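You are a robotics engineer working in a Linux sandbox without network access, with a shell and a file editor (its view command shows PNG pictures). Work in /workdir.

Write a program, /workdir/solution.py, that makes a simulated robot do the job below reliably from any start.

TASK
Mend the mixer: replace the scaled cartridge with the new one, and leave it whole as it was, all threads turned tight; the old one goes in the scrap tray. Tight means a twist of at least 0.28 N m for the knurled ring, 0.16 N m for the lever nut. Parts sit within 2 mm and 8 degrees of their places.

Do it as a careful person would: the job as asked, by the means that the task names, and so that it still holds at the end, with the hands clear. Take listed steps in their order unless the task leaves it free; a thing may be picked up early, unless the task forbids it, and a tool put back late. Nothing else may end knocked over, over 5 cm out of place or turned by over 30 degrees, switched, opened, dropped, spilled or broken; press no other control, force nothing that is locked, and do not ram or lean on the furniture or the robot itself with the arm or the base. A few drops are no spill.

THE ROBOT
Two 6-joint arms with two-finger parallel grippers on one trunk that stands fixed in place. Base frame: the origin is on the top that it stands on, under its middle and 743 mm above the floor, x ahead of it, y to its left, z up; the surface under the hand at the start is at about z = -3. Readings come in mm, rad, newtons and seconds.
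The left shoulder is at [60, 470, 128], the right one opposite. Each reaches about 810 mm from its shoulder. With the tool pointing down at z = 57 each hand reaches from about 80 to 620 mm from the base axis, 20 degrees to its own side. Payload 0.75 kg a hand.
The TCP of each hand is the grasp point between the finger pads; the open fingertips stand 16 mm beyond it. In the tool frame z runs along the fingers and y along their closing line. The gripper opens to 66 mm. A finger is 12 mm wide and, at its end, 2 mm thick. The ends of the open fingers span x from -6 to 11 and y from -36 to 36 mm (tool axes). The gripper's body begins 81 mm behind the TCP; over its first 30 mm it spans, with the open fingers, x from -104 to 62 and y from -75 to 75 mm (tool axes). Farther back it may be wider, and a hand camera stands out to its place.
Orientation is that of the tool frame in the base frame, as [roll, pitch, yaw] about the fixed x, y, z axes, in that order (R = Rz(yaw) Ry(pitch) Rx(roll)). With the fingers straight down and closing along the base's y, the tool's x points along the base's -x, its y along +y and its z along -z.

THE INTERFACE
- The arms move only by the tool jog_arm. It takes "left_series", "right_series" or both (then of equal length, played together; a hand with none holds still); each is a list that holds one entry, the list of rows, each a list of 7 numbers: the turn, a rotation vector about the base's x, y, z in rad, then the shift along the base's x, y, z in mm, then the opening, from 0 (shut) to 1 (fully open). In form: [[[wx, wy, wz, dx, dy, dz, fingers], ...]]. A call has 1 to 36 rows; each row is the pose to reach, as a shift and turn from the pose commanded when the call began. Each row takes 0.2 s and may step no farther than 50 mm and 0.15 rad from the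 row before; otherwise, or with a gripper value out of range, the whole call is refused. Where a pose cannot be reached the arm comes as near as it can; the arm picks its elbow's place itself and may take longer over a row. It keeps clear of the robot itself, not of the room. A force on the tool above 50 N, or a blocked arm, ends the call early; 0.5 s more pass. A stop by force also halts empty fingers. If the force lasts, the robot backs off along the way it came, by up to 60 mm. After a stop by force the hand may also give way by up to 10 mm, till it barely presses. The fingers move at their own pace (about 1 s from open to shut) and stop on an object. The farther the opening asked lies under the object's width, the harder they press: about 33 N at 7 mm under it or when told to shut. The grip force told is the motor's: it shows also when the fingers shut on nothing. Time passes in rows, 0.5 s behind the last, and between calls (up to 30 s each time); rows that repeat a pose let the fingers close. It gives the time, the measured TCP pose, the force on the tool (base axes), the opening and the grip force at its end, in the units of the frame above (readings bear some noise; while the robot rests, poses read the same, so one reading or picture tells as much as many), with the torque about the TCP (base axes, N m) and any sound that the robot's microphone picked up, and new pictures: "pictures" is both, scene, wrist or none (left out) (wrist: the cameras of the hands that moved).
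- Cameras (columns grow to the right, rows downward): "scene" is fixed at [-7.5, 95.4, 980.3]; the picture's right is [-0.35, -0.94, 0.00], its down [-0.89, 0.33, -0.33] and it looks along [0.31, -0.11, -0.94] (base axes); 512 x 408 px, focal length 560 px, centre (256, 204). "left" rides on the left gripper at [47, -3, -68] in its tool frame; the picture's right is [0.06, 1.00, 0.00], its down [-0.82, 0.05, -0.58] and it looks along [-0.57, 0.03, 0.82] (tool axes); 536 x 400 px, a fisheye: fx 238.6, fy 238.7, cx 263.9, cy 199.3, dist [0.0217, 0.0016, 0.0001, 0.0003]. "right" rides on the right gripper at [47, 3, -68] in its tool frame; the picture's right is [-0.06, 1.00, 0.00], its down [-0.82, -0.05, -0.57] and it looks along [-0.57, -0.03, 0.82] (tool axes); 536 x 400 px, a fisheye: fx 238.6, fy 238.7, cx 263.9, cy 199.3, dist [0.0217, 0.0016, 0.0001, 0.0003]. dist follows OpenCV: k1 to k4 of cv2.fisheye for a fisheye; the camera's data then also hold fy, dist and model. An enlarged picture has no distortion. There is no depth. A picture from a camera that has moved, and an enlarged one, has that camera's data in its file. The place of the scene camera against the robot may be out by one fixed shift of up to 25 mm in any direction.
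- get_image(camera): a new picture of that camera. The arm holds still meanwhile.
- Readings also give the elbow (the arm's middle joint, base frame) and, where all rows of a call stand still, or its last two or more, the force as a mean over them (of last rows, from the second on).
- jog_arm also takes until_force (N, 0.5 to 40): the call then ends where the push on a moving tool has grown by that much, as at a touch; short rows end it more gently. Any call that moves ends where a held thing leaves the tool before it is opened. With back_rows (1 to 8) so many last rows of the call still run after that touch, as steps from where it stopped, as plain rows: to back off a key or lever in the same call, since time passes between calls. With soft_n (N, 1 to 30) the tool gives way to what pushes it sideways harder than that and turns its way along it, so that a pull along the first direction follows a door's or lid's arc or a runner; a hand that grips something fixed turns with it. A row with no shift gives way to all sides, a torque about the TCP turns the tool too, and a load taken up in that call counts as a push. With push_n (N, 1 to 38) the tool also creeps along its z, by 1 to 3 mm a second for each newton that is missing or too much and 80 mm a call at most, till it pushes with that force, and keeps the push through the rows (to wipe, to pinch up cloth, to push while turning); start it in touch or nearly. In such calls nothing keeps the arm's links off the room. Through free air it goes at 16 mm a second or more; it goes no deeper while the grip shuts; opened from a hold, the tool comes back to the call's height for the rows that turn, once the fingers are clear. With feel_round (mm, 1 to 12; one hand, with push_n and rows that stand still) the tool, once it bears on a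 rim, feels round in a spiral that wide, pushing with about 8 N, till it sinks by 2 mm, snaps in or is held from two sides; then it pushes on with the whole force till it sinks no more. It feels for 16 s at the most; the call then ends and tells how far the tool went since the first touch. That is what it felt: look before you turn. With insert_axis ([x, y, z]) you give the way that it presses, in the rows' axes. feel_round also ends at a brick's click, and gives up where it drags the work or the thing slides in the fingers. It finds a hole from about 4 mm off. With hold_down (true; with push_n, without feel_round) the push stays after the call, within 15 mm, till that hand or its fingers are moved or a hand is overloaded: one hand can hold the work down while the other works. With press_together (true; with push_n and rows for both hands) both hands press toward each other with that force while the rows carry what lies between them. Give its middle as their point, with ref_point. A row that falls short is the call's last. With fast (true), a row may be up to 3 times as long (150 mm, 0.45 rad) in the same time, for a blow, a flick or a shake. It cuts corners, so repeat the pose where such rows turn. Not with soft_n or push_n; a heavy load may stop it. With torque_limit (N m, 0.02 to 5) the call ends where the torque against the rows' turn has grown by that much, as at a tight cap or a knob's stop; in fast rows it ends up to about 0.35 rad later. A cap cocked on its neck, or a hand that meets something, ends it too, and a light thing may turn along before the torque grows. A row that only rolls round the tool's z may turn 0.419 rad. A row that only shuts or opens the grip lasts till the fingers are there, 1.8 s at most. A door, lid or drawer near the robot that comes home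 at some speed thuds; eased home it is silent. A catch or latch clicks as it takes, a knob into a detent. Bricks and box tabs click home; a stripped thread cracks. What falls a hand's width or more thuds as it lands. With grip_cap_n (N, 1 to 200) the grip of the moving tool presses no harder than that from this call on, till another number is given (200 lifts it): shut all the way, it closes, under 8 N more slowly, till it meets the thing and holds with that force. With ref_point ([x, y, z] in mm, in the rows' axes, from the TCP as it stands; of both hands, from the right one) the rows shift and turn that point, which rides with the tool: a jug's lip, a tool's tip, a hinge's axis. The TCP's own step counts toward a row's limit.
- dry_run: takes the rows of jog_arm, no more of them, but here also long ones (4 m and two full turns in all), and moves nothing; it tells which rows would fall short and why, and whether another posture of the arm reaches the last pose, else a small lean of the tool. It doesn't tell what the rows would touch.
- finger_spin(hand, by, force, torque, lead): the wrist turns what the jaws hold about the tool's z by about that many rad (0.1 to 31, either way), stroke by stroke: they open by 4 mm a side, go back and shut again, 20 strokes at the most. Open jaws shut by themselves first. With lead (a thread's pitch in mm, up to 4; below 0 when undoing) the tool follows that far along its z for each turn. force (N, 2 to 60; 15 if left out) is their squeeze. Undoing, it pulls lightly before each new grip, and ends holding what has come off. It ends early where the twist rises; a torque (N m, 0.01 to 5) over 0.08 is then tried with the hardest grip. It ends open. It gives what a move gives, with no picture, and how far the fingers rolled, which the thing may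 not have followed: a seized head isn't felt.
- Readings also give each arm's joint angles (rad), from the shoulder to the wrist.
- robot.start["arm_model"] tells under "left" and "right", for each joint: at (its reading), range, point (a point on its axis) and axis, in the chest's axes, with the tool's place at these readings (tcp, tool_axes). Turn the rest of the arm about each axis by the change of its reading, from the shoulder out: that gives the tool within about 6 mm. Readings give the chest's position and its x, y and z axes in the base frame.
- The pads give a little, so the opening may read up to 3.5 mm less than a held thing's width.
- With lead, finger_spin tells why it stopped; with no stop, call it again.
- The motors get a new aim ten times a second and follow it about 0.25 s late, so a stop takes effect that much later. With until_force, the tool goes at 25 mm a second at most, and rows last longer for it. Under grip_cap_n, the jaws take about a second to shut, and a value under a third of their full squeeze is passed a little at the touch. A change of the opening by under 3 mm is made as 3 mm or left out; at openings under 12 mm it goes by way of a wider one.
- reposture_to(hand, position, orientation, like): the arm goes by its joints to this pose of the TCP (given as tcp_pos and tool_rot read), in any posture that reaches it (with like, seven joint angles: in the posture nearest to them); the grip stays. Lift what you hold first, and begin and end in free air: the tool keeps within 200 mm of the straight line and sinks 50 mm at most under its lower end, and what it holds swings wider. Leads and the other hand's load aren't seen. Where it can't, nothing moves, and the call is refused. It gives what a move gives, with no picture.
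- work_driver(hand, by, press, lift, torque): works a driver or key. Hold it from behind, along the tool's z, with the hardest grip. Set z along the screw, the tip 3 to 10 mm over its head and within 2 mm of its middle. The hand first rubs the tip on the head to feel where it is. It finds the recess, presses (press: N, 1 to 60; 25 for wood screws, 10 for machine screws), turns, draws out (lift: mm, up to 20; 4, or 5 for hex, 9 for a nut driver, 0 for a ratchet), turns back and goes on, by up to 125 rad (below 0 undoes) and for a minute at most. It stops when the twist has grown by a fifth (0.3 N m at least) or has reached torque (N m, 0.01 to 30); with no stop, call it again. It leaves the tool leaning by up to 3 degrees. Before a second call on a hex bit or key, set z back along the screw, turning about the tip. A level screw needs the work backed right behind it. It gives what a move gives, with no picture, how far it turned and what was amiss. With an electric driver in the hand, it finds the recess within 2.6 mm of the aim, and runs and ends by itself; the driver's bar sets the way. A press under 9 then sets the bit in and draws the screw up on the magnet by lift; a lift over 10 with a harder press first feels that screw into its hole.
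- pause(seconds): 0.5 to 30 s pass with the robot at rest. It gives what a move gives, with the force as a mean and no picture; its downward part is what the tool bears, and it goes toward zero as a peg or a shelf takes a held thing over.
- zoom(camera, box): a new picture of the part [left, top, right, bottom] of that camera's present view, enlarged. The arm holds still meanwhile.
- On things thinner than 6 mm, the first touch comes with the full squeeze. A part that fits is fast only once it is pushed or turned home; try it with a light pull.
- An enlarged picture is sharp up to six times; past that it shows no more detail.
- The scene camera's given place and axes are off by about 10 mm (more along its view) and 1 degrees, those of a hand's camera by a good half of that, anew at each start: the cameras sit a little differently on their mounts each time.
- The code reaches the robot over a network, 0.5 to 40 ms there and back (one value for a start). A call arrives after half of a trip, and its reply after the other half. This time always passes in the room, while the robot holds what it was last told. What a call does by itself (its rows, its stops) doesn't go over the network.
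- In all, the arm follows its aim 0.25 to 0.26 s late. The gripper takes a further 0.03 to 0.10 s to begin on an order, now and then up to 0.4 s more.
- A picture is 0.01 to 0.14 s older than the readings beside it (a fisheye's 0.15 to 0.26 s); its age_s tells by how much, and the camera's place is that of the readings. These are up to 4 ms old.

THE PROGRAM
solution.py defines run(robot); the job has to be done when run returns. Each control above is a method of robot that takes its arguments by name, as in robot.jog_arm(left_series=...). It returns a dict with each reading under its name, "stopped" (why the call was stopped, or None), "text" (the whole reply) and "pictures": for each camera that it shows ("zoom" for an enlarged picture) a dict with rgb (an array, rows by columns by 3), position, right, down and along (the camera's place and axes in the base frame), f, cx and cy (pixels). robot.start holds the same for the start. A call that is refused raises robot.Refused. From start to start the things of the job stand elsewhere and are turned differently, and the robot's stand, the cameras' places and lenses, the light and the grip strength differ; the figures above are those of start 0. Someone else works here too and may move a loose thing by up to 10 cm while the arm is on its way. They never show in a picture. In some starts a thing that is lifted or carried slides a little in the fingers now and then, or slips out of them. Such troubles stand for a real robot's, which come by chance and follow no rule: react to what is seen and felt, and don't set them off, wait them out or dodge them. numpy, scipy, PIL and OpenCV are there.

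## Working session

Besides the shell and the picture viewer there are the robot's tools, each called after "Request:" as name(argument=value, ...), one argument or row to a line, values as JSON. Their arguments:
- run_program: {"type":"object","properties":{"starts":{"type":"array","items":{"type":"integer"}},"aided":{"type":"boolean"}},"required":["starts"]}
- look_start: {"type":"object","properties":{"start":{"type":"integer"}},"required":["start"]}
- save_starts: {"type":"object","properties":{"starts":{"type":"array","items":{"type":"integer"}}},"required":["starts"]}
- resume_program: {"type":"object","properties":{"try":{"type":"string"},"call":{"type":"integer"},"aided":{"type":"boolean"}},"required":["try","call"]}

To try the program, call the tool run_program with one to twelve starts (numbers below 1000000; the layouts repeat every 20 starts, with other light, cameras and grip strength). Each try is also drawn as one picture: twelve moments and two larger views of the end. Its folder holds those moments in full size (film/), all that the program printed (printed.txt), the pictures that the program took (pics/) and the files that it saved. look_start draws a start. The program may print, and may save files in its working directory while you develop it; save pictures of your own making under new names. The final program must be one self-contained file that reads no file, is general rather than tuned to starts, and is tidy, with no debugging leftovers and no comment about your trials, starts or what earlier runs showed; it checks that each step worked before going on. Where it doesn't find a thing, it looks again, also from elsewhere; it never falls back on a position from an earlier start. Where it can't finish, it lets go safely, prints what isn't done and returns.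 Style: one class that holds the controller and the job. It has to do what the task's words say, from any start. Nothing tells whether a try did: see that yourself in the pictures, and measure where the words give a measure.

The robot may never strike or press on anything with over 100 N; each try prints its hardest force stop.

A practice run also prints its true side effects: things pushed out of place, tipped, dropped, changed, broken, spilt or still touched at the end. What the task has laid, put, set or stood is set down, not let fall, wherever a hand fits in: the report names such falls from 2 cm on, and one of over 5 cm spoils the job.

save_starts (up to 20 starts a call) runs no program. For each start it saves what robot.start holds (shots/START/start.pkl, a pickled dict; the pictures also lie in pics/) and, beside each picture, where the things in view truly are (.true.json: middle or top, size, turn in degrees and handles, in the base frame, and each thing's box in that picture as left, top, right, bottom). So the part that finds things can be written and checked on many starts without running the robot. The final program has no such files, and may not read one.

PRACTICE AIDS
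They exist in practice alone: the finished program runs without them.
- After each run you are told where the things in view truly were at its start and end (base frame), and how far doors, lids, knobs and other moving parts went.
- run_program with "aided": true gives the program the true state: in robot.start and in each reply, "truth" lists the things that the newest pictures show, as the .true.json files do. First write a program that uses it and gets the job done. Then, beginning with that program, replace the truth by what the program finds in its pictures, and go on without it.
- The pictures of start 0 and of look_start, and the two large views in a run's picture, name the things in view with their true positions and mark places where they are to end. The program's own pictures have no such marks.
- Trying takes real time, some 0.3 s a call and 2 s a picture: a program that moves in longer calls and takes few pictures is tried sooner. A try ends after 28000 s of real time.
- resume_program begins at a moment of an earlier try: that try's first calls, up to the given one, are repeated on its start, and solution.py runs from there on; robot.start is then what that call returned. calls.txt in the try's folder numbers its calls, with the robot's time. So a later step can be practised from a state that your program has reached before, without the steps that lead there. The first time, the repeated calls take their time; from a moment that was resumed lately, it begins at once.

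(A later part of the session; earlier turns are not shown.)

```bash
cd /workdir && cat src/d_job.py
```

```text
    # ------------------------------------------------------------ the table and what stands on it

    def lookouts(self, hand):
        """Poses from which a hand's camera sees all of the table that it reaches."""
        side = -1 if hand == "left" else 1
        return [pointing_down(self.shoulder(hand) + turn(Z * side * angle) @ X * reach + Z * 275, side * angle)
                for reach, angle in ((440, 1.25), (440, 0.65), (440, 0.05), (230, 1.05), (230, 0.2))]

    def survey(self):
        """Calibrate both arms, and find the mixer, the new cartridge, the tray and the bare table."""
        self.go_home("right")
        for hand in HANDS:
            self.calibrate_camera(hand)
        self.find_mixer()
        pics, spare = [], (0, None)
        for hand in HANDS:
            self.calibrate_arm(hand)
            for m in self.lookouts(hand):
                self.move(hand, m)
                pics.append(self.wide(hand))
                if spare[0] <= SURE:
                    spare = self.scan(hand, NEW, pics[-1], [pose()])
            self.go_home(hand)
        self.tray = spot_tray(pics)
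        if self.tray is None:
            raise Unfinished("the scrap tray was not found")
        self.bare = np.any([cv2.morphologyEx(is_bare(top_view(pic, TABLE)).astype(np.uint8), cv2.MORPH_OPEN, np.ones((4, 4)))
                            for pic in pics], 0)
        self.places = {name: spare[1] if name == NEW and spare[0] > SURE else self.seat(name) for name in PARTS}
        self.map_clutter()
        if spare[0] <= SURE:
            self.search("left", NEW)

    def map_clutter(self):
        """Whatever else hides the table is taken to rise steeply from its border."""
        known = self.bare | (level_distance(TABLE, 0) < 80)
        for m, half in ((self.mixer, PLATE), (self.mixer @ pose(at=-74 * X), [50, 13]), (self.tray, TRAY)):
            known |= (abs(apply(inverse(m), TABLE)[..., :2]) < np.add(half[:2], 25)).all(-1)
        for m in self.places.values():
            known |= np.minimum(level_distance(TABLE, m[:3, 3]), level_distance(TABLE, apply(m, 55 * Z))) < 35
        depth = cv2.distanceTransform((~known).astype(np.uint8), cv2.DIST_L2, 5)[::2, ::2] * CELL
        self.clutter = (TABLE[::2, ::2] + Z * np.minimum(1.6 * depth, 270)[..., None])[depth > CELL]

    def obstacles(self, but=None):
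        return np.vstack([self.clutter, POST_HULL, apply(self.mixer, MIXER_HULL), apply(self.tray, rectangle(TRAY, TRAY[2]))]
                         + [self.shoulder(hand) + SHOULDER_HULL for hand in HANDS]
                         + [apply(m, hull(PARTS[name])) for name, m in self.places.items() if name != but])

    def seat(self, name):
        return raised(self.mixer, PARTS[name]["seat"])

    def ground(self, hand, at):
        """The point of the table, the plate or the tray's floor that lies under this one."""
        height = self.floor[hand]
        for m, half, above in ((self.mixer, PLATE, PLATE[2]), (self.tray, TRAY, TRAY_FLOOR)):
            if m is not None and (abs(apply(inverse(m), at)[:2]) < half[:2]).all():
                height += above
        return np.r_[at[:2], height]

    def look_for(self, hand, name, m, span):
        """How sure it is that a part rests within so many mm of pose m, and its pose."""
        around = self.ground(hand, centre(name, m))
        points = apply(m, hull(PARTS[name])) - np.r_[around[:2], lowest(name, m)]
        box = [around + shift + points @ turn(Z * k * np.pi / 2) for shift in grid(span, span) for k in range(4)]
        return find_resting(self.close_up(hand, np.vstack(box)), name, around, span)

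    def is_plausible(self, name, m, bare):
        """Whether a part may be at m: not within another, and, if small and on its side, with bare table round it."""
        at = centre(name, m)
        others = np.vstack([self.mixer[:3, 3]] + [apply(place, hull(PARTS[other]) * [share, share, 1])
                                                  for other, place in self.places.items() if other != name for share in (0, 0.9)])
        return level_distance(others, at).min() > 10 and (
            way_up(m) or PARTS[name] is CARTRIDGE or bare[abs(level_distance(TABLE, at) - 30) < 6].sum() > 85)

    def scan(self, hand, name, pic, rests):
        """Look closely, from two sides, at whatever in a wide picture may be this part; gives the best score and its pose.

        A sighting counts less where the part has been tried for in vain.
        """
        bare, tried, sightings, confirmed = is_bare(top_view(pic, TABLE)), [self.mixer[:3, 3]], [], [(0, None)]
        for m in candidates(pic, name, rests, np.r_[pic["tool"][:2, 3], self.floor[hand]], 180):
            if level_distance(tried, centre(name, m)).min() > 20 and self.is_plausible(name, m, bare):
                tried.append(centre(name, m))
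                score, m = self.look_for(hand, name, m, 30)
                if score > SURE - 0.05 and self.is_plausible(name, m, bare):
                    sightings.append((score, m))
                if len(tried) > 6:
                    break
        if sightings:
            self.move(hand, pose(at=turn(Z * (self.outward(hand, pic["tool"][:3, 3]) + 2)) @ X * 60) @ self.tool(hand))
        for first, m in sightings:
            second, seen = self.look_for(hand, name, m, 15)
            if second > 0 and alike(name, seen, m, 5):
                tries = sum(level_distance(at, centre(name, m)) < 15 for at in self.in_vain[name])
                confirmed.append(((first + second) / 2 - 0.12 * tries, seen))
        return max(confirmed, key=itemgetter(0))

    # ------------------------------------------------------------ getting about

    def carried(self, hand):
        """Points all round the held part, in the tool's axes."""
        if hand in self.held:
            name, m = self.held[hand]
            return apply(m, hull(PARTS[name]))

    def go_home(self, hand):
        home = pointing_down(self.shoulder(hand) + HOME)
        if self.clutter is None:
            self.move(hand, home)
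        else:
            self.travel(hand, home)

    def travel(self, hand, goal):
        """Go up, across and down to a pose, over all that stands on the table; the tool leans only at the two ends."""
        start, obstacles = self.tool(hand), self.obstacles()
        ends = [np.r_[m[:3, 3] * [1, 1, 0], self.unwound(hand, m)] for m in (start, goal)]
        height = max(goal[2, 3], HIGH * (leans(start) or leans(goal)))
        for *at, yaw in np.linspace(*ends, 16):
            needed = overlap(obstacles[obstacles[:, 2] < 280], pointing_down(at, yaw), self.gap(hand), 16, self.carried(hand))
            height = max(height, min(needed + 6, 250))
        first, last = raised(start, max(height - start[2, 3], 0)), raised(goal, height - goal[2, 3])
        for m, speed in ((first, 20), (unleaned(first), 28), (unleaned(last), 28), (last, 28), (goal, 20)):
            m = self.within_reach(hand, m)
            if not close(m, start):
                self.move(hand, m, speed)
                self.check_held(hand)
                start = m

    def descend(self, hand, goal, within=0.6):
        """From straight above, go down to a pose in free air."""
        if self.tool(hand)[2, 3] > goal[2, 3] + 4:
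            self.settle(hand, raised(goal, self.tool(hand)[2, 3] - goal[2, 3]), 1.2, 4)
            self.move(hand, goal, 8)
        self.settle(hand, goal, within, 1.2)

    def press(self, hand, goal, force=6.0, wiggle=0.0):
        """Creep down to a pose, or till the tool stands still under this force; gives how far it is short."""
        load, stalls = 0.0, 0
        for k in range(60):
            before = self.tool(hand)[2, 3] - goal[2, 3]
            if before < 0 or stalls > 1:
                break
            self.move(hand, raised(goal, before - 2.5) @ upright((0, 0, 0), wiggle * (-1) ** k), load=load)
            progress = before + goal[2, 3] - self.tool(hand)[2, 3]
            stalls = stalls + 1 if load >= force and progress < 0.4 else 0
            load = np.clip(load + (2.5 - progress) * (1.3 + force / 40), 0, force)
        return self.tool(hand)[2, 3] - goal[2, 3]

    def relax(self, hand):
        self.move(hand, self.tool(hand), load=0)

    def rise(self, hand, height):
        self.move(hand, raised(self.tool(hand), height), 10, load=0)

    # ------------------------------------------------------------ holding and carrying

    def grip(self, hand, name, m):
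        """Shut the fingers on a part at pose m, which squares it up between them; tells whether they hold it."""
        self.fingers(hand, 0)
        if abs(self.gap(hand) - PARTS[name]["width"]) > 3:
            self.fingers(hand, PARTS[name]["width"] + SPARE_GAP)
            return False
        held = inverse(self.tool(hand)) @ m
        self.held[hand] = name, changed(held, np.r_[-Y * held[1, 3], np.cross(held[:3, 2], unit(held[:3, 2] * [1, 0, 1]))])
        self.places.pop(name, None)
        return True

    def release(self, hand):
        """Let go of the held part where it rests; fingers that have no room to open are drawn up first."""
        name, held = self.held.pop(hand)
        self.relax(hand)
        m = self.tool(hand) @ held
        self.places[name] = upright(m[:3, 3], heading(m))
        self.fingers(hand, PARTS[name]["width"] + SPARE_GAP)
        if self.gap(hand) < PARTS[name]["width"] + SPARE_GAP / 2:
            self.fingers(hand, max(self.gap(hand) - 1, PARTS[name]["width"] + 2.5))
            self.rise(hand, 8)
            self.fingers(hand, PARTS[name]["width"] + SPARE_GAP)

    def check_held(self, hand):
        if hand in self.held and self.gap(hand) < PARTS[self.held[hand][0]]["width"] - 8:
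            name, held = self.held.pop(hand)
            self.places[name] = upright((self.tool(hand) @ held)[:3, 3])
            raise Dropped(f"the {name} slipped out of the fingers")

    def look_at_held(self, hand):
        """See whether the part has slid in the fingers; tells whether it still sits well enough to be fitted."""
        self.check_held(hand)
        name, held = self.held[hand]
        shape = PARTS[name]
        box = np.vstack([circle(radius + 12, height, 8)[0] for radius, *heights in shape["solids"] for height in heights])
        seen, score = find_held(self.close_up(hand, apply(self.tool(hand) @ held, np.vstack([box, hull(shape) * 1.15]))), name, held)
        middle = Z * shape["rims"][1][1]
        sight, slide = unit(apply(held, middle) - self.mount[hand][:3, 3]), apply(seen, middle) - apply(held, middle)
        change = np.array([slide @ sight, slide @ np.cross(Y, sight), seen[0, 2] - held[0, 2]])
        if score > 0.45 and (abs(change) > [4, 1.6, 0.055]).any():
            self.held[hand], held = (name, seen), seen
        return sits_well(name, held)

    def has_room(self, hand, name, grasp, obstacles, margin):
        """Whether the hand can get to a pose at the table, and away from it, with this margin."""
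        way, back = [grasp], approach(name, grasp)
        if leans(grasp):
            way = [pose(grasp[:3, :3], at) for at in np.linspace(grasp[:3, 3], back[:3, 3], 4)] + [raised(back, 50)]
        return (all(overlap(obstacles, m, PARTS[name]["width"] + SPARE_GAP, margin, self.carried(hand)) < 0 for m in way)
                and (not leans(grasp) or self.can_lean(hand, grasp)))

    def best_grasp(self, hand, name, m):
        """The tool's heading and lean for a part on the table: as plain a grip as leaves the hand room."""
        middle, obstacles, wanted = self.outward(hand, m[:3, 3]), self.obstacles(but=name), 0
        if way_up(m) == 0:
            turns, wanted = [(wrap(bearing(m[:3, 2]) + t + skew - middle), 1.3 * t + 6 * abs(skew))
                             for t in (0, np.pi) for skew in (0, 0.2, -0.2, 0.45, -0.45)], 0.4
        elif name == "lever":
            turns = [(wrap(bearing(m[:3, 0]) + np.pi - t + skew - middle), 0.03 * t + 4 * abs(skew))
                     for t in (0, np.pi) for skew in (0.62, -0.62, 0) if skew or way_up(m) > 0]
        else:
            turns = [(t, 0.1 * abs(t)) for t in np.arange(-2.5, 2.6, 0.25)]
        ways = [(21 / (margin + 2) + 6 * abs(lean - wanted) + cost, margin, middle + t, lean) for t, cost in turns
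                for margin in (20, 12, 7, 3, 0) for lean in (0.4, 0, -0.3, -0.55, -0.75) if abs(t) <= 2.8]
        for _, margin, yaw, lean in sorted(ways):
            if self.has_room(hand, name, grasp_pose(name, m, yaw, lean), obstacles, margin):
                return yaw, lean
        raise Unfinished(f"there is no room to grip the {name}")

    def search(self, hand, name):
        """Find a part that is not where it was left: round that place first, then all over the table."""
        self.fingers(hand, OPENING)
        at, best = self.places[name][:3, 3], (0, None)
        yaw = self.outward(hand, at)
        near = self.shoulder(hand) + turn(Z * yaw) @ X * np.clip(self.reach(hand, at), 200, 470)
        near = pointing_down([max(near[0], 170), near[1], 260], yaw)
        for eye, m in [(hand, near)] + [(eye, m) for eye in (hand, OTHER[hand]) for m in self.lookouts(eye)]:
            if best[0] <= CERTAIN:
                self.go_home(OTHER[eye])
                self.travel(eye, m)
                best = max(best, self.scan(eye, name, self.wide(eye), [pose()] + tumbled(name, slant=False)), key=itemgetter(0))
        self.go_home(OTHER[hand])
        if best[0] < SURE:
            raise Unfinished(f"the {name} was not found")
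        self.places[name] = best[1]
        self.map_clutter()

    def grasp(self, hand, name):
        """Grip a part on the table; tells whether that worked. If it is not where it was, its new place is found."""
        m = self.places[name]
        m = raised(m, self.ground(hand, centre(name, m))[2] - lowest(name, m))
        yaw, lean = self.best_grasp(hand, name, m)
        self.fingers(hand, PARTS[name]["width"] + SPARE_GAP)
        self.travel(hand, approach(name, grasp_pose(name, m, yaw, lean)))
        score, seen = self.look_for(hand, name, m, 15)
        if score > SURE:
            self.places[name] = seen
            if not alike(name, seen, m, 12):
                return False
            grasp = grasp_pose(name, seen, yaw, lean)
            self.settle(hand, approach(name, grasp), 1.2, 4)
            self.move(hand, grasp, 8)
            score, m = self.look_for(hand, name, seen, 15)
            self.places[name] = m = m if score > CERTAIN or score > SURE and alike(name, m, seen, 4) else seen
            if alike(name, m, seen, 4):
                self.settle(hand, grasp_pose(name, m, yaw, lean), 0.6, 1.2)
                if self.grip(hand, name, m):
                    return True
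            self.move(hand, approach(name, grasp), 10)
            if not alike(name, m, seen, 4):
                return False
        self.in_vain[name].append(centre(name, m))
        self.search(hand, name)
        return False

    def pick(self, hand, name):
        """Take a part up; tells whether it sits well in the hand. One that does not is stood at a free spot."""
< truncated lines 274-399 >
...me):
                    self.set_down("right", "between")
        raise Unfinished(f"the {name} could not be picked up")

    # ------------------------------------------------------------ work on the mixer

    def on_axis(self, height, yaw=None):
        """The left tool's pose with its fingertips on the mixer's axis, at this height above the table."""
        return pointing_down(self.mixer[:3, 3] + Z * (height + TIP), heading(self.mixer) if yaw is None else yaw)

    def tip_height(self):
        return self.tool("left")[2, 3] - TIP - self.mixer[2, 3]

    def feel_foot(self, name, force=3.0):
        """The height of the foot of the mixer's topmost part, felt by resting the fingertips on it."""
        gap, ledge = PARTS[name]["ledge"]
        top = PARTS[name]["seat"] + ledge
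        if level_distance(self.tool("left")[:3, 3], self.mixer[:3, 3]) > 6:
            self.travel("left", self.on_axis(180))
        start = max(self.places[name][2, 3] - self.mixer[2, 3] + ledge, top) + 8
        self.move("left", self.on_axis(max(self.tip_height(), start + 6), heading(self.tool("left"))), 10, load=0)
        self.move("left", self.on_axis(self.tip_height()))
        self.fingers("left", gap)
        self.descend("left", self.on_axis(start), 1.0)
        self.press("left", self.on_axis(top - 8), force)
        foot = self.tip_height() - ledge
        self.relax("left")
        self.rise("left", 8)
        return foot

    def grip_on_mixer(self, name, foot, yaw=None):
        """Grip the mixer's topmost part, whose foot is at this height."""
        goal = self.on_axis(max(foot + PARTS[name]["grip"], 111), yaw)
        self.fingers("left", PARTS[name]["width"] + SPARE_GAP)
        self.roll("left", self.unwound("left", goal) - self.unwound("left", self.tool("left")))
        self.descend("left", goal, 0.7)
        if not self.grip("left", name, raised(self.mixer, foot)):
            raise Dropped(f"the {name} could not be gripped on the mixer")

    def unscrew(self, name, foot):
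        """Undo a threaded part stroke by stroke, till a light pull lifts it."""
        lead = PARTS[name]["thread"][0] * STROKE / (2 * np.pi)
        start = self.outward("left", self.mixer[:3, 3]) - STROKE / 2
        for stroke in range(12):
            self.grip_on_mixer(name, min(foot + stroke * lead, PARTS[name]["seat"] + 4), start)
            gripped = self.tip_height()
            self.rise("left", 1.5)
            self.roll("left", STROKE, lead)
            self.rise("left", 6)
            if self.tip_height() > gripped + 4.5 and self.gap("left") > PARTS[name]["width"] - 3:
                return
            self.release("left")
        raise Unfinished(f"the {name} does not come off its thread")

    def draw_out(self, name, foot):
        """Pull a cartridge out of its bore, twisting it where it sticks."""
        self.grip_on_mixer(name, foot)
        pull, twist, offset = 0.0, 0.0, self.tip_height() - foot
        for k in range(80):
            before = self.tip_height()
            if before - offset > 110:
                return
            self.move("left", self.on_axis(before + 3, heading(self.mixer) + twist), load=-pull)
            self.check_held("left")
            progress = self.tip_height() - before
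            if pull >= 18 and progress < 1.5:
                twist = (-1) ** k * (0.3 if before - offset > CARTRIDGE["seat"] + 4 else 0.08)
            pull = np.clip(pull + 1.5 * (3 - progress), 0, 18)
        raise Unfinished(f"the {name} is stuck")

    def take_off(self, name, foot):
        """Take the mixer's topmost part off, and hold it above the mixer."""
        if "thread" in PARTS[name]:
            self.unscrew(name, foot)
        elif PARTS[name] is CARTRIDGE:
            self.draw_out(name, foot)
        else:
            self.grip_on_mixer(name, foot, heading(self.mixer) + np.pi * (name == "lever"))
        clear = PARTS[name]["entry"][0] + PARTS[name]["grip"] - 3
        self.move("left", self.on_axis(clear, heading(self.tool("left"))), 8, load=0)
        self.check_held("left")

    def lower_onto(self, name):
        """Lower the held part onto the mixer, feeling round if it catches; gives its foot's height if it went in."""
        shape, held = PARTS[name], self.held["left"][1]
        middle, own = self.outward("left", self.mixer[:3, 3]), heading(pose(DOWN) @ held)
        if "thread" in shape:
            yaw = middle + STROKE / 2 + own
        else:
            yaw = middle + own + wrap(heading(self.mixer) - own - middle, 2 * np.pi if name == "lever" else np.pi)
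        clear, mouth, caught = shape["entry"]
        deepest = shape["seat"] + (1 if name == NEW else -6)

        def tool_for(foot, shift=(0, 0), twist=0.0):
            return upright(self.mixer[:3, 3] + [*shift, foot], yaw + twist) @ inverse(self.held["left"][1])
        self.travel("left", tool_for(clear))
        if not self.look_at_held("left"):
            return None
        for k in range(9):
            shift = (turn(Z * 2.4 * k) @ X * 0.9 * np.sqrt(k))[:2]
            twist = 0.05 * (0, 1, -1)[k % 3] * (name == "lever")
            if k == 0:
                self.descend("left", tool_for(mouth + 6), 0.5)
            else:
                self.rise("left", 4)
                self.settle("left", tool_for((self.tool("left") @ held)[2, 3] - self.mixer[2, 3], shift, twist), 0.5, 1.5)
            self.check_held("left")
            goal = tool_for(deepest, shift, twist)
            foot = deepest + self.press("left", goal, 6)
            if name == NEW and deepest + 4 < foot < mouth - 1:
                foot = deepest + self.press("left", goal, 16)
            if foot < caught:
                return foot
        self.rise("left", clear - foot)

    def twist(self):
        return self.now["left_torque"][2]

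    def screw_on(self, name, foot):
        """Turn the held part down its thread, stroke by stroke, and tighten it; tells whether it got tight."""
        pitch, turns, needed, aim, step = PARTS[name]["thread"]
        start, turned, running = self.outward("left", self.mixer[:3, 3]) + STROKE / 2, 0.0, []
        if abs(self.held["left"][1][0, 3]) > 1.5 or foot > PARTS[name]["seat"] + 6.5:
            self.release("left")
            self.grip_on_mixer(name, self.feel_foot(name), start)
        for _ in range(12):
            self.move("left", self.on_axis(self.tip_height() - 1.5, start), load=3)
            left = STROKE
            while left > 0:
                angle = min(0.4 if turned < 2 * np.pi * turns else step, left + 0.01)
                self.roll("left", -angle, -angle * pitch / (2 * np.pi))
                left, turned = left - angle, turned + angle
                running.append(self.twist())
                drag = min(np.median(running), 0.12)
                if self.twist() > drag + 0.14:
                    reached = self.tighten(drag + aim) - drag
                    if reached > 0.14:
                        self.release("left")
                        return reached > needed + 0.03
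            self.release("left")
            self.grip_on_mixer(name, PARTS[name]["seat"] + max(4 - turned * pitch / (2 * np.pi), 1), start)
        self.release("left")
        return False

    def tighten(self, twist):
        """Turn on in small steps till this twist is felt twice running or the pads slip; gives the twist reached."""
        felt = [self.twist()]
        for _ in range(16):
            self.roll("left", -0.03 if felt[-1] < twist else -0.005)
            felt.append(self.twist())
            if min(felt[-2:]) > twist or max(felt[-2:]) < 0.1 or level_distance(self.tool("left")[:3, 3], self.mixer[:3, 3]) > 3.5:
                break
        return max(np.minimum(felt[1:], felt[:-1]))

    def push_home(self):
        """Press the new cartridge down, and turn it to and fro if it rides on its key; gives its foot's height."""
        foot = self.feel_foot(NEW, 30)
        for wiggle in (0.1, 0.25, 0.5):
            if foot < self.tops[OLD] + 0.9:
                break
            self.grip_on_mixer(NEW, foot + 2)
            self.press("left", self.on_axis(self.tip_height() - foot + self.tops[OLD] + 0.7), 18, wiggle)
            self.release("left")
            foot = self.feel_foot(NEW, 30)
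        return foot

    def recover(self, name):
        """Find a part that has slipped out of a hand; gives its foot's height if it sits on the mixer, else None."""
        at = self.places[name][:3, 3]
        hand = min(HANDS, key=lambda h: level_distance(self.tool(h)[:3, 3], at))
        self.fingers(hand, PARTS[name]["width"] + SPARE_GAP)
        if hand == "left" and level_distance(at, self.mixer[:3, 3]) < 12:
            self.rise(hand, max(172 - self.tip_height(), 0))
            foot = self.feel_foot(name)
            if foot > PARTS[name]["seat"] - 4.5:
                return foot
        self.search(hand, name)

    # ------------------------------------------------------------ the steps of the job

    def remove(self, name):
        """Take a part off the mixer and put it aside; the old cartridge stays in the hand."""
        foot = self.tops[name] = self.feel_foot(name)
        for _ in range(6):
            try:
                self.take_off(name, foot)
                if name != OLD:
                    self.set_down("left", "aside")
                return
            except Dropped:
                if (foot := self.recover(name)) is None:
                    return
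        raise Unfinished(f"the fingers keep slipping off the {name}")

    def scrap(self):
        """Take the old cartridge to the tray, by way of the table and the right hand if it is out of reach."""
        hand = "left"
        for _ in range(8):
            if hand not in self.held and self.reach(hand, self.places[OLD][:3, 3]) > FAR + 10:
                self.go_home(hand)
                hand = HANDS[hand == "left"]
            try:
                if hand in self.held or self.pick(hand, OLD):
                    in_tray = self.set_down(hand, "tray", "between") == "tray" and tray_is_filled(self.wide(hand), self.tray)
                    self.go_home(hand)
                    if in_tray:
                        return
                    hand = HANDS[hand == "left"]
            except Dropped:
                if (foot := self.recover(OLD)) is not None:
                    self.take_off(OLD, foot)
                elif (abs(apply(inverse(self.tray), centre(OLD, self.places[OLD]))[:2]) < TRAY[:2]).all():
                    return
        raise Unfinished("the old cartridge could not be brought to the tray")

    def fit(self, name):
        """Put a part on the mixer, and feel that it sits as low as it should."""
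        foot, highest = None, self.tops[OLD if name == NEW else name] + (0.7 if name == "dome" else 1.2)
        for attempt in range(8):
            try:
                if foot is not None:
                    self.take_off(name, foot)
                else:
                    self.fetch(name)
                foot, tight = None, True
                if (entered := self.lower_onto(name)) is None:
                    self.set_down("left", "aside")
                    continue
                if "thread" in PARTS[name]:
                    tight = self.screw_on(name, entered)
                else:
                    self.release("left")
                if name == NEW:
                    foot = self.push_home()
                else:
                    foot = self.feel_foot(name, min(30 + 5 * attempt, 40) if name == "dome" else 3)
                if foot < highest - 6:
                    raise Dropped(f"the {name} is not on the mixer")
                if tight and foot < highest:
                    self.places[name] = self.seat(name)
                    return
            except Dropped:
                foot = self.recover(name)
        raise Unfinished(f"the {name} could not be fitted")

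    def lever_skew(self):
        """By how many degrees the lever is seen to be out of line with the spout."""
        self.fingers("left", OPENING)
        self.travel("left", self.on_axis(215))
        pic = self.close_up("left", apply(self.seat("lever"), hull(PARTS["lever"])), 16)
        lever = refine_part(pic, PARTS["lever"], best_turn(pic, PARTS["lever"], self.seat("lever")), on_table)[0]
        return np.degrees(abs(wrap(heading(lever) - heading(self.mixer))))

    def straighten(self):
        """If the nut has taken the lever along, pinch its handle back into line and try the nut's twist again."""
        needed, aim = PARTS["nut"]["thread"][2:4]
        astride = self.mixer @ pointing_down(HANDLE + Z * TIP)
        for allowed in (2, 3, 7):
            if self.lever_skew() < allowed:
                return
            self.travel("left", raised(astride, 35))
            self.descend("left", astride)
            self.fingers("left", HANDLE_WIDTH)
            self.fingers("left", HANDLE_WIDTH + SPARE_GAP)
            self.travel("left", self.on_axis(180))
            self.grip_on_mixer("nut", PARTS["nut"]["seat"])
            self.roll("left", -0.06)
            reached = self.tighten(aim)
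            self.release("left")
            if reached < needed + 0.05:
                raise Unfinished("the nut does not stay tight")
        raise Unfinished("the lever sits askew")

    def steps(self):
        return ([("look over the table", self.survey)]
                + [(f"take off the {name}", partial(self.remove, name)) for name in ("nut", "lever", "dome", "ring", OLD)]
                + [("put the old cartridge in the tray", self.scrap)]
                + [(f"fit the {name}", partial(self.fit, name)) for name in (NEW, "ring", "dome", "lever", "nut")]
                + [("leave the lever in line with the spout", self.straighten)])

    def withdraw(self, hand):
        """Leave what the hand holds on the mixer or on the table, and take the hand out of the way."""
        if hand in self.held:
            at = self.tool(hand)[:3, 3]
            if level_distance(at, self.mixer[:3, 3]) < 8 and self.tip_height() < 160:
                self.release(hand)
            else:
                self.set_down(hand, "aside")
        self.go_home(hand)

    def run(self):
        steps = self.steps()
        try:
            while steps:
                steps[0][1]()
                steps.pop(0)
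            print("The mixer is whole again, with the new cartridge; the old one is in the scrap tray.")
        except (Unfinished, self.robot.Refused) as trouble:
            print(f"Stopped: {trouble}. Not done: {'; '.join(what for what, _ in steps)}.")
        for hand in sorted(HANDS, key=lambda hand: hand in self.held):
            try:
                self.withdraw(hand)
            except (Unfinished, self.robot.Refused) as trouble:
                print(f"The {hand} hand is not clear: {trouble}.")


def run(robot):
    MixerRepair(robot).run()
```

```bash
cd /workdir && sed -n 270,402p src/d_job.py
```

```text
        return False

    def pick(self, hand, name):
        """Take a part up; tells whether it sits well in the hand. One that does not is stood at a free spot."""
        if not self.grasp(hand, name):
            return False
        held, back = self.held[hand][1], approach(name, self.tool(hand))
        self.rise(hand, 12)
        if leans(back):
            self.move(hand, back, 10)
        m, obstacles = self.tool(hand) @ held, self.obstacles()
        nearest = min(obstacles[obstacles[:, 2] > 40], key=lambda p: level_distance(p, m[:3, 3]))
        aside = max(PARTS[name]["solids"][0][0] + 12 - level_distance(nearest, m[:3, 3]), 0)
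        self.move(hand, pose(at=unit((m[:3, 3] - nearest) * [1, 1, 0]) * aside) @ self.tool(hand))
        if sits_well(name, held):
            return True
        if way_up(m) < 0 and not leans(back):
            hand = self.hand_over(hand)
        self.set_down(hand, "aside" if hand == "left" else "between")
        return False

    def hand_over(self, giver):
        """Pass a part that is held upside down to the other hand, which turns it over; gives the hand that has it."""
        taker, (name, held) = OTHER[giver], self.held[giver]
        roll = -wrap(bearing(held[:3, 0]), np.pi) if name == "lever" else np.pi / 4

        def facing(hand, at, back=0):
            yaw = bearing(-self.shoulder(hand) * Y)
            return pointing_down(at, yaw, -np.pi / 2) @ upright(Z * (PAD - TIP - back), roll + 0.3 * yaw)
        self.fingers(taker, OPENING)
        for hand in (giver, taker):
            self.travel(hand, facing(hand, MEETING, 110))
        for hand, back in ((giver, 0), (taker, 45)):
            self.move(hand, facing(hand, MEETING, back))
            self.settle(hand, facing(hand, MEETING, back), 3, 3)
        m = self.tool(giver) @ held
        pic = self.close_up(taker, apply(m, hull(PARTS[name])), 40)
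        pic.update(pose=inverse(m) @ pic["pose"], tool=inverse(m) @ pic["tool"])
        m = m @ next((seen for seen in candidates(pic, name, [pose()], 0 * Z, 15) if level_distance(seen[:3, 3], 0) < 10), pose())
        pads = apply(m, Z * (PARTS[name]["grip"] + PAD))
        for back in (30, 0):
            self.move(taker, facing(taker, pads, back), 8)
            self.settle(taker, facing(taker, pads, back), 1.2, 1.2)
        if not self.grip(taker, name, m):
            giver, taker = taker, giver
        self.held.pop(giver, None)
        self.fingers(giver, OPENING)
        for hand in (giver, taker):
            self.move(hand, self.tool(hand) @ pose(at=-110 * Z), 16)
        self.go_home(giver)
        return taker

    def spots(self, hand, purpose):
        """Points at which a part may be set down, the best first."""
        cells = TABLE[::3, ::3].reshape(-1, 3)
        reach = self.reach(hand, cells)
        if purpose == "tray":
            fit = (abs(apply(inverse(self.tray), cells)[:, :2]) < TRAY[:2] - 32).all(1) & (reach < FAR)
            cost = level_distance(cells, self.tray[:3, 3]) + 2 * np.maximum(reach - 480, 0)
        else:
            space = cv2.distanceTransform(self.bare.astype(np.uint8), cv2.DIST_L2, 5)[::3, ::3].ravel() * CELL
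            if purpose == "between":
                cost = reach = np.maximum(*(self.reach(h, cells) for h in HANDS))
            else:
                cost = level_distance(cells, self.mixer[:3, 3]) + np.maximum(abs(reach - 340) - 70, 0)
            fit = (space > 28) & (reach > 210) & (reach < FAR)
        return [self.ground(hand, at) for at in cells[fit][np.argsort(cost[fit])]]

    def plan_spot(self, hand, purposes):
        """The first of these purposes (tray, between the arms, aside) that has a spot for the held part, the spot and a heading."""
        (name, held), obstacles = self.held[hand], self.obstacles()
        for purpose in purposes:
            spots = self.spots(hand, purpose)
            for margin in (28, 18, 9) if purpose == "aside" else (18, 9):
                for at in spots:
                    if level_distance(obstacles, at).min() > PARTS[name]["solids"][0][0] + margin + 15 * (purpose == "aside"):
                        for yaw in self.outward(hand, at) + np.array([0, 0.5, -0.5, 1, -1, 1.5, -1.5, 2, -2]):
                            if self.has_room(hand, name, placing_pose(name, held, at, yaw), obstacles, margin):
                                return purpose, at, yaw
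        raise Unfinished(f"there is no free spot for the {name}")

    def spot_is_as_known(self, hand, purpose, at):
        """Look whether the tray is still there, or the table still bare; what has changed is noted."""
        pic = self.wide(hand)
        if purpose == "tray":
            known, seen = self.tray, spot_tray([pic])
            self.tray = known if seen is None else seen
            return level_distance(self.tray[:3, 3], known[:3, 3]) < 9 and abs(wrap(heading(self.tray) - heading(known), np.pi)) < 0.15
        colours = top_view(pic, TABLE)
        taken = (level_distance(TABLE, at) < 32) & ~np.isnan(colours[..., 0]) & ~is_bare(colours)
        if taken.sum() > 12:
            self.bare &= ~taken
            self.map_clutter()
        return taken.sum() <= 12

    def set_down(self, hand, *purposes):
        """Stand the held part at a free spot, for the first of these purposes that has one; gives that purpose."""
        name = self.held[hand][0]
        for _ in range(5):
            purpose, at, yaw = self.plan_spot(hand, purposes)
            m = placing_pose(*self.held[hand], at, yaw)
            self.travel(hand, raised(m, 140 if purpose == "tray" else 100))
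            if not self.spot_is_as_known(hand, purpose, at):
                continue
            self.move(hand, raised(m, 30), 16)
            self.look_at_held(hand)
            m = placing_pose(*self.held[hand], at, yaw)
            self.move(hand, raised(m, 9), 8)
            self.check_held(hand)
            short = self.press(hand, raised(m, -12), force=3)
            self.release(hand)
            self.move(hand, approach(name, self.tool(hand)), 10, load=0)
            if not leans(m):
                self.floor[hand] += 0.5 * np.clip(short - 12, -3, 3)
                if purpose != "tray" and self.look_for(hand, name, self.places[name], 15)[0] < SURE:
                    self.search(hand, name)
            return purpose
        raise Unfinished(f"no spot stays free for the {name}")

    def fetch(self, name):
        """Get a part from the table into the left hand; the right hand brings it nearer if need be."""
        for _ in range(8):
            at = self.places[name][:3, 3]
            if self.reach("left", at) < FAR + 10:
                self.go_home("right")
                if self.pick("left", name):
                    return
            else:
                self.go_home("left")
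                if self.pick("right", name):
                    self.set_down("right", "between")
        raise Unfinished(f"the {name} could not be picked up")
```

```bash
cd /workdir && cat src/a_geom.py
```

```text
"""Replace the cartridge of a mixer tap and put the tap together again.

Lengths are in mm, angles in rad. A pose is a 4 x 4 matrix.
"""
from functools import partial
from itertools import islice
from operator import itemgetter

import cv2
import numpy as np
from scipy.optimize import least_squares
from scipy.spatial.transform import Rotation

X, Y, Z = np.eye(3)
DOWN = np.diag([-1.0, 1.0, -1.0])
HANDS = ("left", "right")
OTHER = {"left": "right", "right": "left"}
HOME = np.array([220.0, 0, 300])
MEETING = np.array([230.0, 0, 320])
JOINTS = [0, 1, 3, 4, 5, 6]
COMPLIANCE = np.array([0, 3.85, 3.85, 0, 0, 0]) * 1e-6
OPENING = 66.0
TIP, PAD = 16.0, 4.0
SPARE_GAP = 15.0
STROKE = 4.9
FAR = 520.0
HIGH = 230.0
SURE, CERTAIN = 0.6, 0.72


# ---------------------------------------------------------------- geometry

def turn(w):
    return Rotation.from_rotvec(w).as_matrix()


def rotvec(rot):
    return Rotation.from_matrix(rot).as_rotvec()


def pose(rot=np.eye(3), at=(0, 0, 0)):
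    m = np.eye(4)
    m[:3, :3], m[:3, 3] = rot, at
    return m


def inverse(m):
    return pose(m[:3, :3].T, -m[:3, :3].T @ m[:3, 3])


def apply(m, points):
    return np.asarray(points, float) @ m[:3, :3].T + m[:3, 3]


def nudge(m, x):
    """The pose turned by x[:3] (in 0.01 rad) and shifted by x[3:6], in its own axes."""
    return m @ pose(turn(np.asarray(x[:3]) / 100), x[3:6])


def upright(at, yaw=0.0):
    return pose(turn(Z * yaw), at)


def pointing_down(at, yaw=0.0, lean=0.0):
    """A pose of the tool; a lean below 0 tips it towards its camera's side."""
    return pose(turn(Z * yaw) @ DOWN @ turn(Y * lean), at)


def leans(m):
    return m[2, 2] > -0.98


def unleaned(m):
    return pointing_down(m[:3, 3], heading(m)) if leans(m) else m


def raised(m, height):
    return pose(at=Z * height) @ m


def heading(m):
    """The yaw of a pose; it serves for upright things and for a tool that points down."""
    return np.arctan2(-m[0, 1], m[1, 1])


def bearing(v):
    return np.arctan2(v[1], v[0])


def wrap(angle, period=2 * np.pi):
    return (angle + period / 2) % period - period / 2


def unit(v):
    return v / (np.linalg.norm(v, axis=-1, keepdims=True) + 1e-12)


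def orthonormal(columns):
    u, _, vt = np.linalg.svd(np.array(columns, float).T)
    return u @ vt


def forward(arm, q):
    """The tool's pose at these joint angles, and its Jacobian (shift, then turn)."""
    m, axes, points = pose(at=arm["chest"]), [], []
    for axis, point, rot in zip(arm["axes"], arm["points"], turn(arm["axes"] * (q - arm["at"])[:, None])):
        axes.append(m[:3, :3] @ axis)
        points.append(apply(m, point))
        m = m @ pose(rot, point - rot @ point)
    m = m @ arm["tool"]
    return m, np.hstack([np.cross(axes, m[:3, 3] - points), axes]).T


def difference(goal, now):
    return np.r_[goal[:3, 3] - now[:3, 3], rotvec(goal[:3, :3] @ now[:3, :3].T)]


def close(a, b):
    return abs(difference(a, b) / [4, 4, 4, 0.04, 0.04, 0.04]).max() < 1


def changed(m, by):
    """The pose shifted by by[:3] and turned on the spot by by[3:], in the room's axes."""
    return pose(turn(by[3:]) @ m[:3, :3], m[:3, 3] + by[:3])


def joints_for(arm, goal, q):
    """The joint angles next to q that give this pose, and by how many mm they miss it."""
    weight = np.array([1, 1, 1, 200, 200, 200])
    for _ in range(40):
        now, jac = forward(arm, q)
        miss = difference(goal, now) * weight
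        if np.linalg.norm(miss) < 1e-3:
            break
        jac = jac * weight[:, None]
        step = np.linalg.solve(jac.T @ jac + 4 * np.eye(6), jac.T @ miss)
        q = np.clip(q + step * min(1, 0.4 / (abs(step).max() + 1e-12)), *arm["range"].T)
    return q, np.linalg.norm(miss)


# ---------------------------------------------------------------- pictures

def project(pic, points):
    """Pixels of points given in the camera's axes."""
    x, y, z = np.moveaxis(np.asarray(points, float), -1, 0)
    if pic.get("model") == "fisheye":
        r = np.hypot(x, y) + 1e-9
        angle = np.arctan2(r, z)
        scale = angle * np.polyval([*pic["dist"][::-1], 1], angle ** 2) / r
    else:
        scale = 1 / np.maximum(z, 1e-3)
    return np.stack([pic["f"] * x * scale + pic["cx"], pic.get("fy", pic["f"]) * y * scale + pic["cy"]], -1)


def sight_lines(pic, pixels):
    """Directions, in the camera's axes, that these pixels look along."""
    pixels = np.asarray(pixels, float)
    x = (pixels[..., 0] - pic["cx"]) / pic["f"]
    y = (pixels[..., 1] - pic["cy"]) / pic.get("fy", pic["f"])
    if pic.get("model") != "fisheye":
        return unit(np.stack([x, y, np.ones_like(x)], -1))
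    angle = r = np.hypot(x, y) + 1e-9
    for _ in range(6):
        angle = r / np.polyval([*pic["dist"][::-1], 1], angle ** 2)
    return np.stack([x / r * np.sin(angle), y / r * np.sin(angle), np.cos(angle)], -1)


def given_pose(pic):
    return pose(orthonormal([pic["right"], pic["down"], pic["along"]]), pic["position"])


def sample(image, pixels):
    """The image at these pixels; NaN outside of it."""
    pixels = np.asarray(pixels, np.float32)
    flat = pixels.reshape(-1, 2) - 0.5
    padded = np.resize(flat, (-(-len(flat) // 1024), 1024, 2))
    values = cv2.remap(image, padded, None, cv2.INTER_LINEAR, borderValue=(np.nan,) * 4)
    return values.reshape(-1, *image.shape[2:])[:len(flat)].reshape(pixels.shape[:-1] + image.shape[2:])


def smooth(pic, sigma=0.8):
    return cv2.GaussianBlur(pic["rgb"].astype(np.float32), (0, 0), sigma)


def blueness(rgb):
    return (rgb[..., 2] - rgb[..., 0]) / (rgb[..., 2] + rgb[..., 0] + 12)


def outline(pic, m, points, along, outward):
    """Pixels and outward pixel normals of edge points of a thing at pose m in the camera's axes."""
    pixels = project(pic, apply(m, points))
    tangent = project(pic, apply(m, points + 0.1 * along)) - pixels
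    normal = unit(tangent[..., ::-1] * [-1, 1])
    side = ((project(pic, apply(m, points + 0.1 * outward)) - pixels) * normal).sum(-1)
    return pixels, normal * np.where(side < 0, -1, 1)[..., None]


def find_edges(image, pixels, normals, reach):
    """The steepest step on each normal, and its strength: a rise in a plain image, any in colour."""
    steps = np.arange(-reach - 0.5, reach + 0.6, 0.5)
    line = pixels[:, None] + normals[:, None] * steps[:, None]
    side = (normals[:, ::-1] * [-1, 1])[:, None]
    profile = np.mean([sample(image, line + k * side) for k in (-1.5, 0, 1.5)], 0)
    slope = profile[:, 2:] - profile[:, :-2]
    if slope.ndim == 3:
        slope = np.linalg.norm(slope, axis=2)
    seen = ~np.isnan(slope).any(1)
    slope = np.nan_to_num(slope)
    best = np.clip(slope.argmax(1), 1, slope.shape[1] - 2)
    before, peak, after = (slope[np.arange(len(slope)), best + k] for k in (-1, 0, 1))
    fine = np.clip(0.5 * (before - after) / np.minimum(before - 2 * peak + after, -1e-6), -1, 1)
    return pixels + normals * (steps[best + 1] + 0.5 * fine)[:, None], peak * seen


def circle(radius, height, count=48):
    """Points, tangents and outward directions of a level circle round the z axis."""
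    angle = np.arange(count) * 2 * np.pi / count
    outward = np.stack([np.cos(angle), np.sin(angle), 0 * angle], -1)
    return outward * radius + Z * height, np.cross(Z, outward), outward


def grid(span, step):
    """Level shifts within a square."""
    s = np.arange(-span, span + step / 2, step)
    return np.stack([*np.meshgrid(s, s), np.zeros((len(s), len(s)))], -1).reshape(-1, 3)


def in_sight(pic, points):
    """Which points of the room lie well inside the lens's field and are not hidden by the fingers."""
    eye = apply(inverse(pic["tool"]), pic["pose"][:3, 3])
    rays = apply(inverse(pic["tool"]), points) - eye
    seen = (unit(apply(inverse(pic["pose"]), points))[..., 2] > 0.62) & (unit(rays)[..., 2] > 0.4)
    for above in (0, 3, 6, 10, 15, 21, 28, 36, 45, 55):
        share = (TIP + 1 - above - eye[2]) / np.maximum(rays[..., 2], 1)
        x, y = eye[0] + rays[..., 0] * share, abs(eye[1] + rays[..., 1] * share) - pic["gap"] / 2
        seen &= ~((share < 1) & (x > -4 - 0.4 * above) & (x < 10 + 0.2 * above) & (y > -1.5) & (y < 4 + 0.8 * above))
    return seen


def top_view(pic, points):
    """The picture's colours at points of the room; NaN where they are not seen."""
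    image = smooth(pic)
    if pic.get("held"):
        name, m = pic["held"]
        corners = np.vstack([hull(PARTS[name]) * [1.25, 1.25, height] for height in (-0.2, 1.1)])
        pixels = project(pic, apply(inverse(pic["pose"]) @ pic["tool"] @ m, corners))
        cv2.fillConvexPoly(image, cv2.convexHull(pixels.astype(np.int32)), (np.nan,) * 3)
    colours = sample(image, project(pic, apply(inverse(pic["pose"]), points)))
    colours[~in_sight(pic, points)] = np.nan
    return colours


# ---------------------------------------------------------------- the table

CELL = 4.0
TABLE = np.stack(np.meshgrid(np.arange(-60, 640, CELL), np.arange(-480, 620, CELL), [0.0], indexing="ij"), -1)[:, :, 0]


def is_red(colours):
    return colours[..., 0] > 1.9 * colours[..., 1] + 4


def is_bare(colours):
    """Which cells of a top view have the colour of the table, which fills most of the robot's reach."""
    blue = blueness(colours)
    near = blue[(TABLE[..., 0] < 400) & (abs(TABLE[..., 1]) < 380) & ~np.isnan(blue)]
    return abs(blue - np.percentile(near, 70)) < 0.11 if len(near) else blue > 1


def spot_rectangle(votes, half, height):
    """The pose of the rectangle that best holds the cells voting 1 and shuts out those voting -1, or None."""
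    x, y, _ = np.moveaxis(grid(30 * CELL, CELL).reshape(61, 61, 3), -1, 0)
    best = 0.5, None
    for yaw in np.radians(np.arange(-90, 90, 3)):
        c, s = np.cos(yaw), np.sin(yaw)
        beyond = np.maximum(abs(c * x + s * y) - half[0], abs(c * y - s * x) - half[1]).T
        inside, around = beyond < 0, (beyond >= 0) & (beyond < 20)
        score = cv2.filter2D(votes.astype(np.float32), -1, inside / inside.sum() - around / around.sum(),
                             borderType=cv2.BORDER_CONSTANT) / 2
        if score.max() > best[0]:
            best = score.max(), upright(TABLE.reshape(-1, 3)[score.argmax()] + Z * height, yaw)
    return best[1]


def spot_plate(pic):
    colours = top_view(pic, TABLE + Z * PLATE[2])
    return spot_rectangle(np.where(is_bare(colours) | is_red(colours), -1, 1) * ~np.isnan(colours[..., 0]), PLATE, 0)
```

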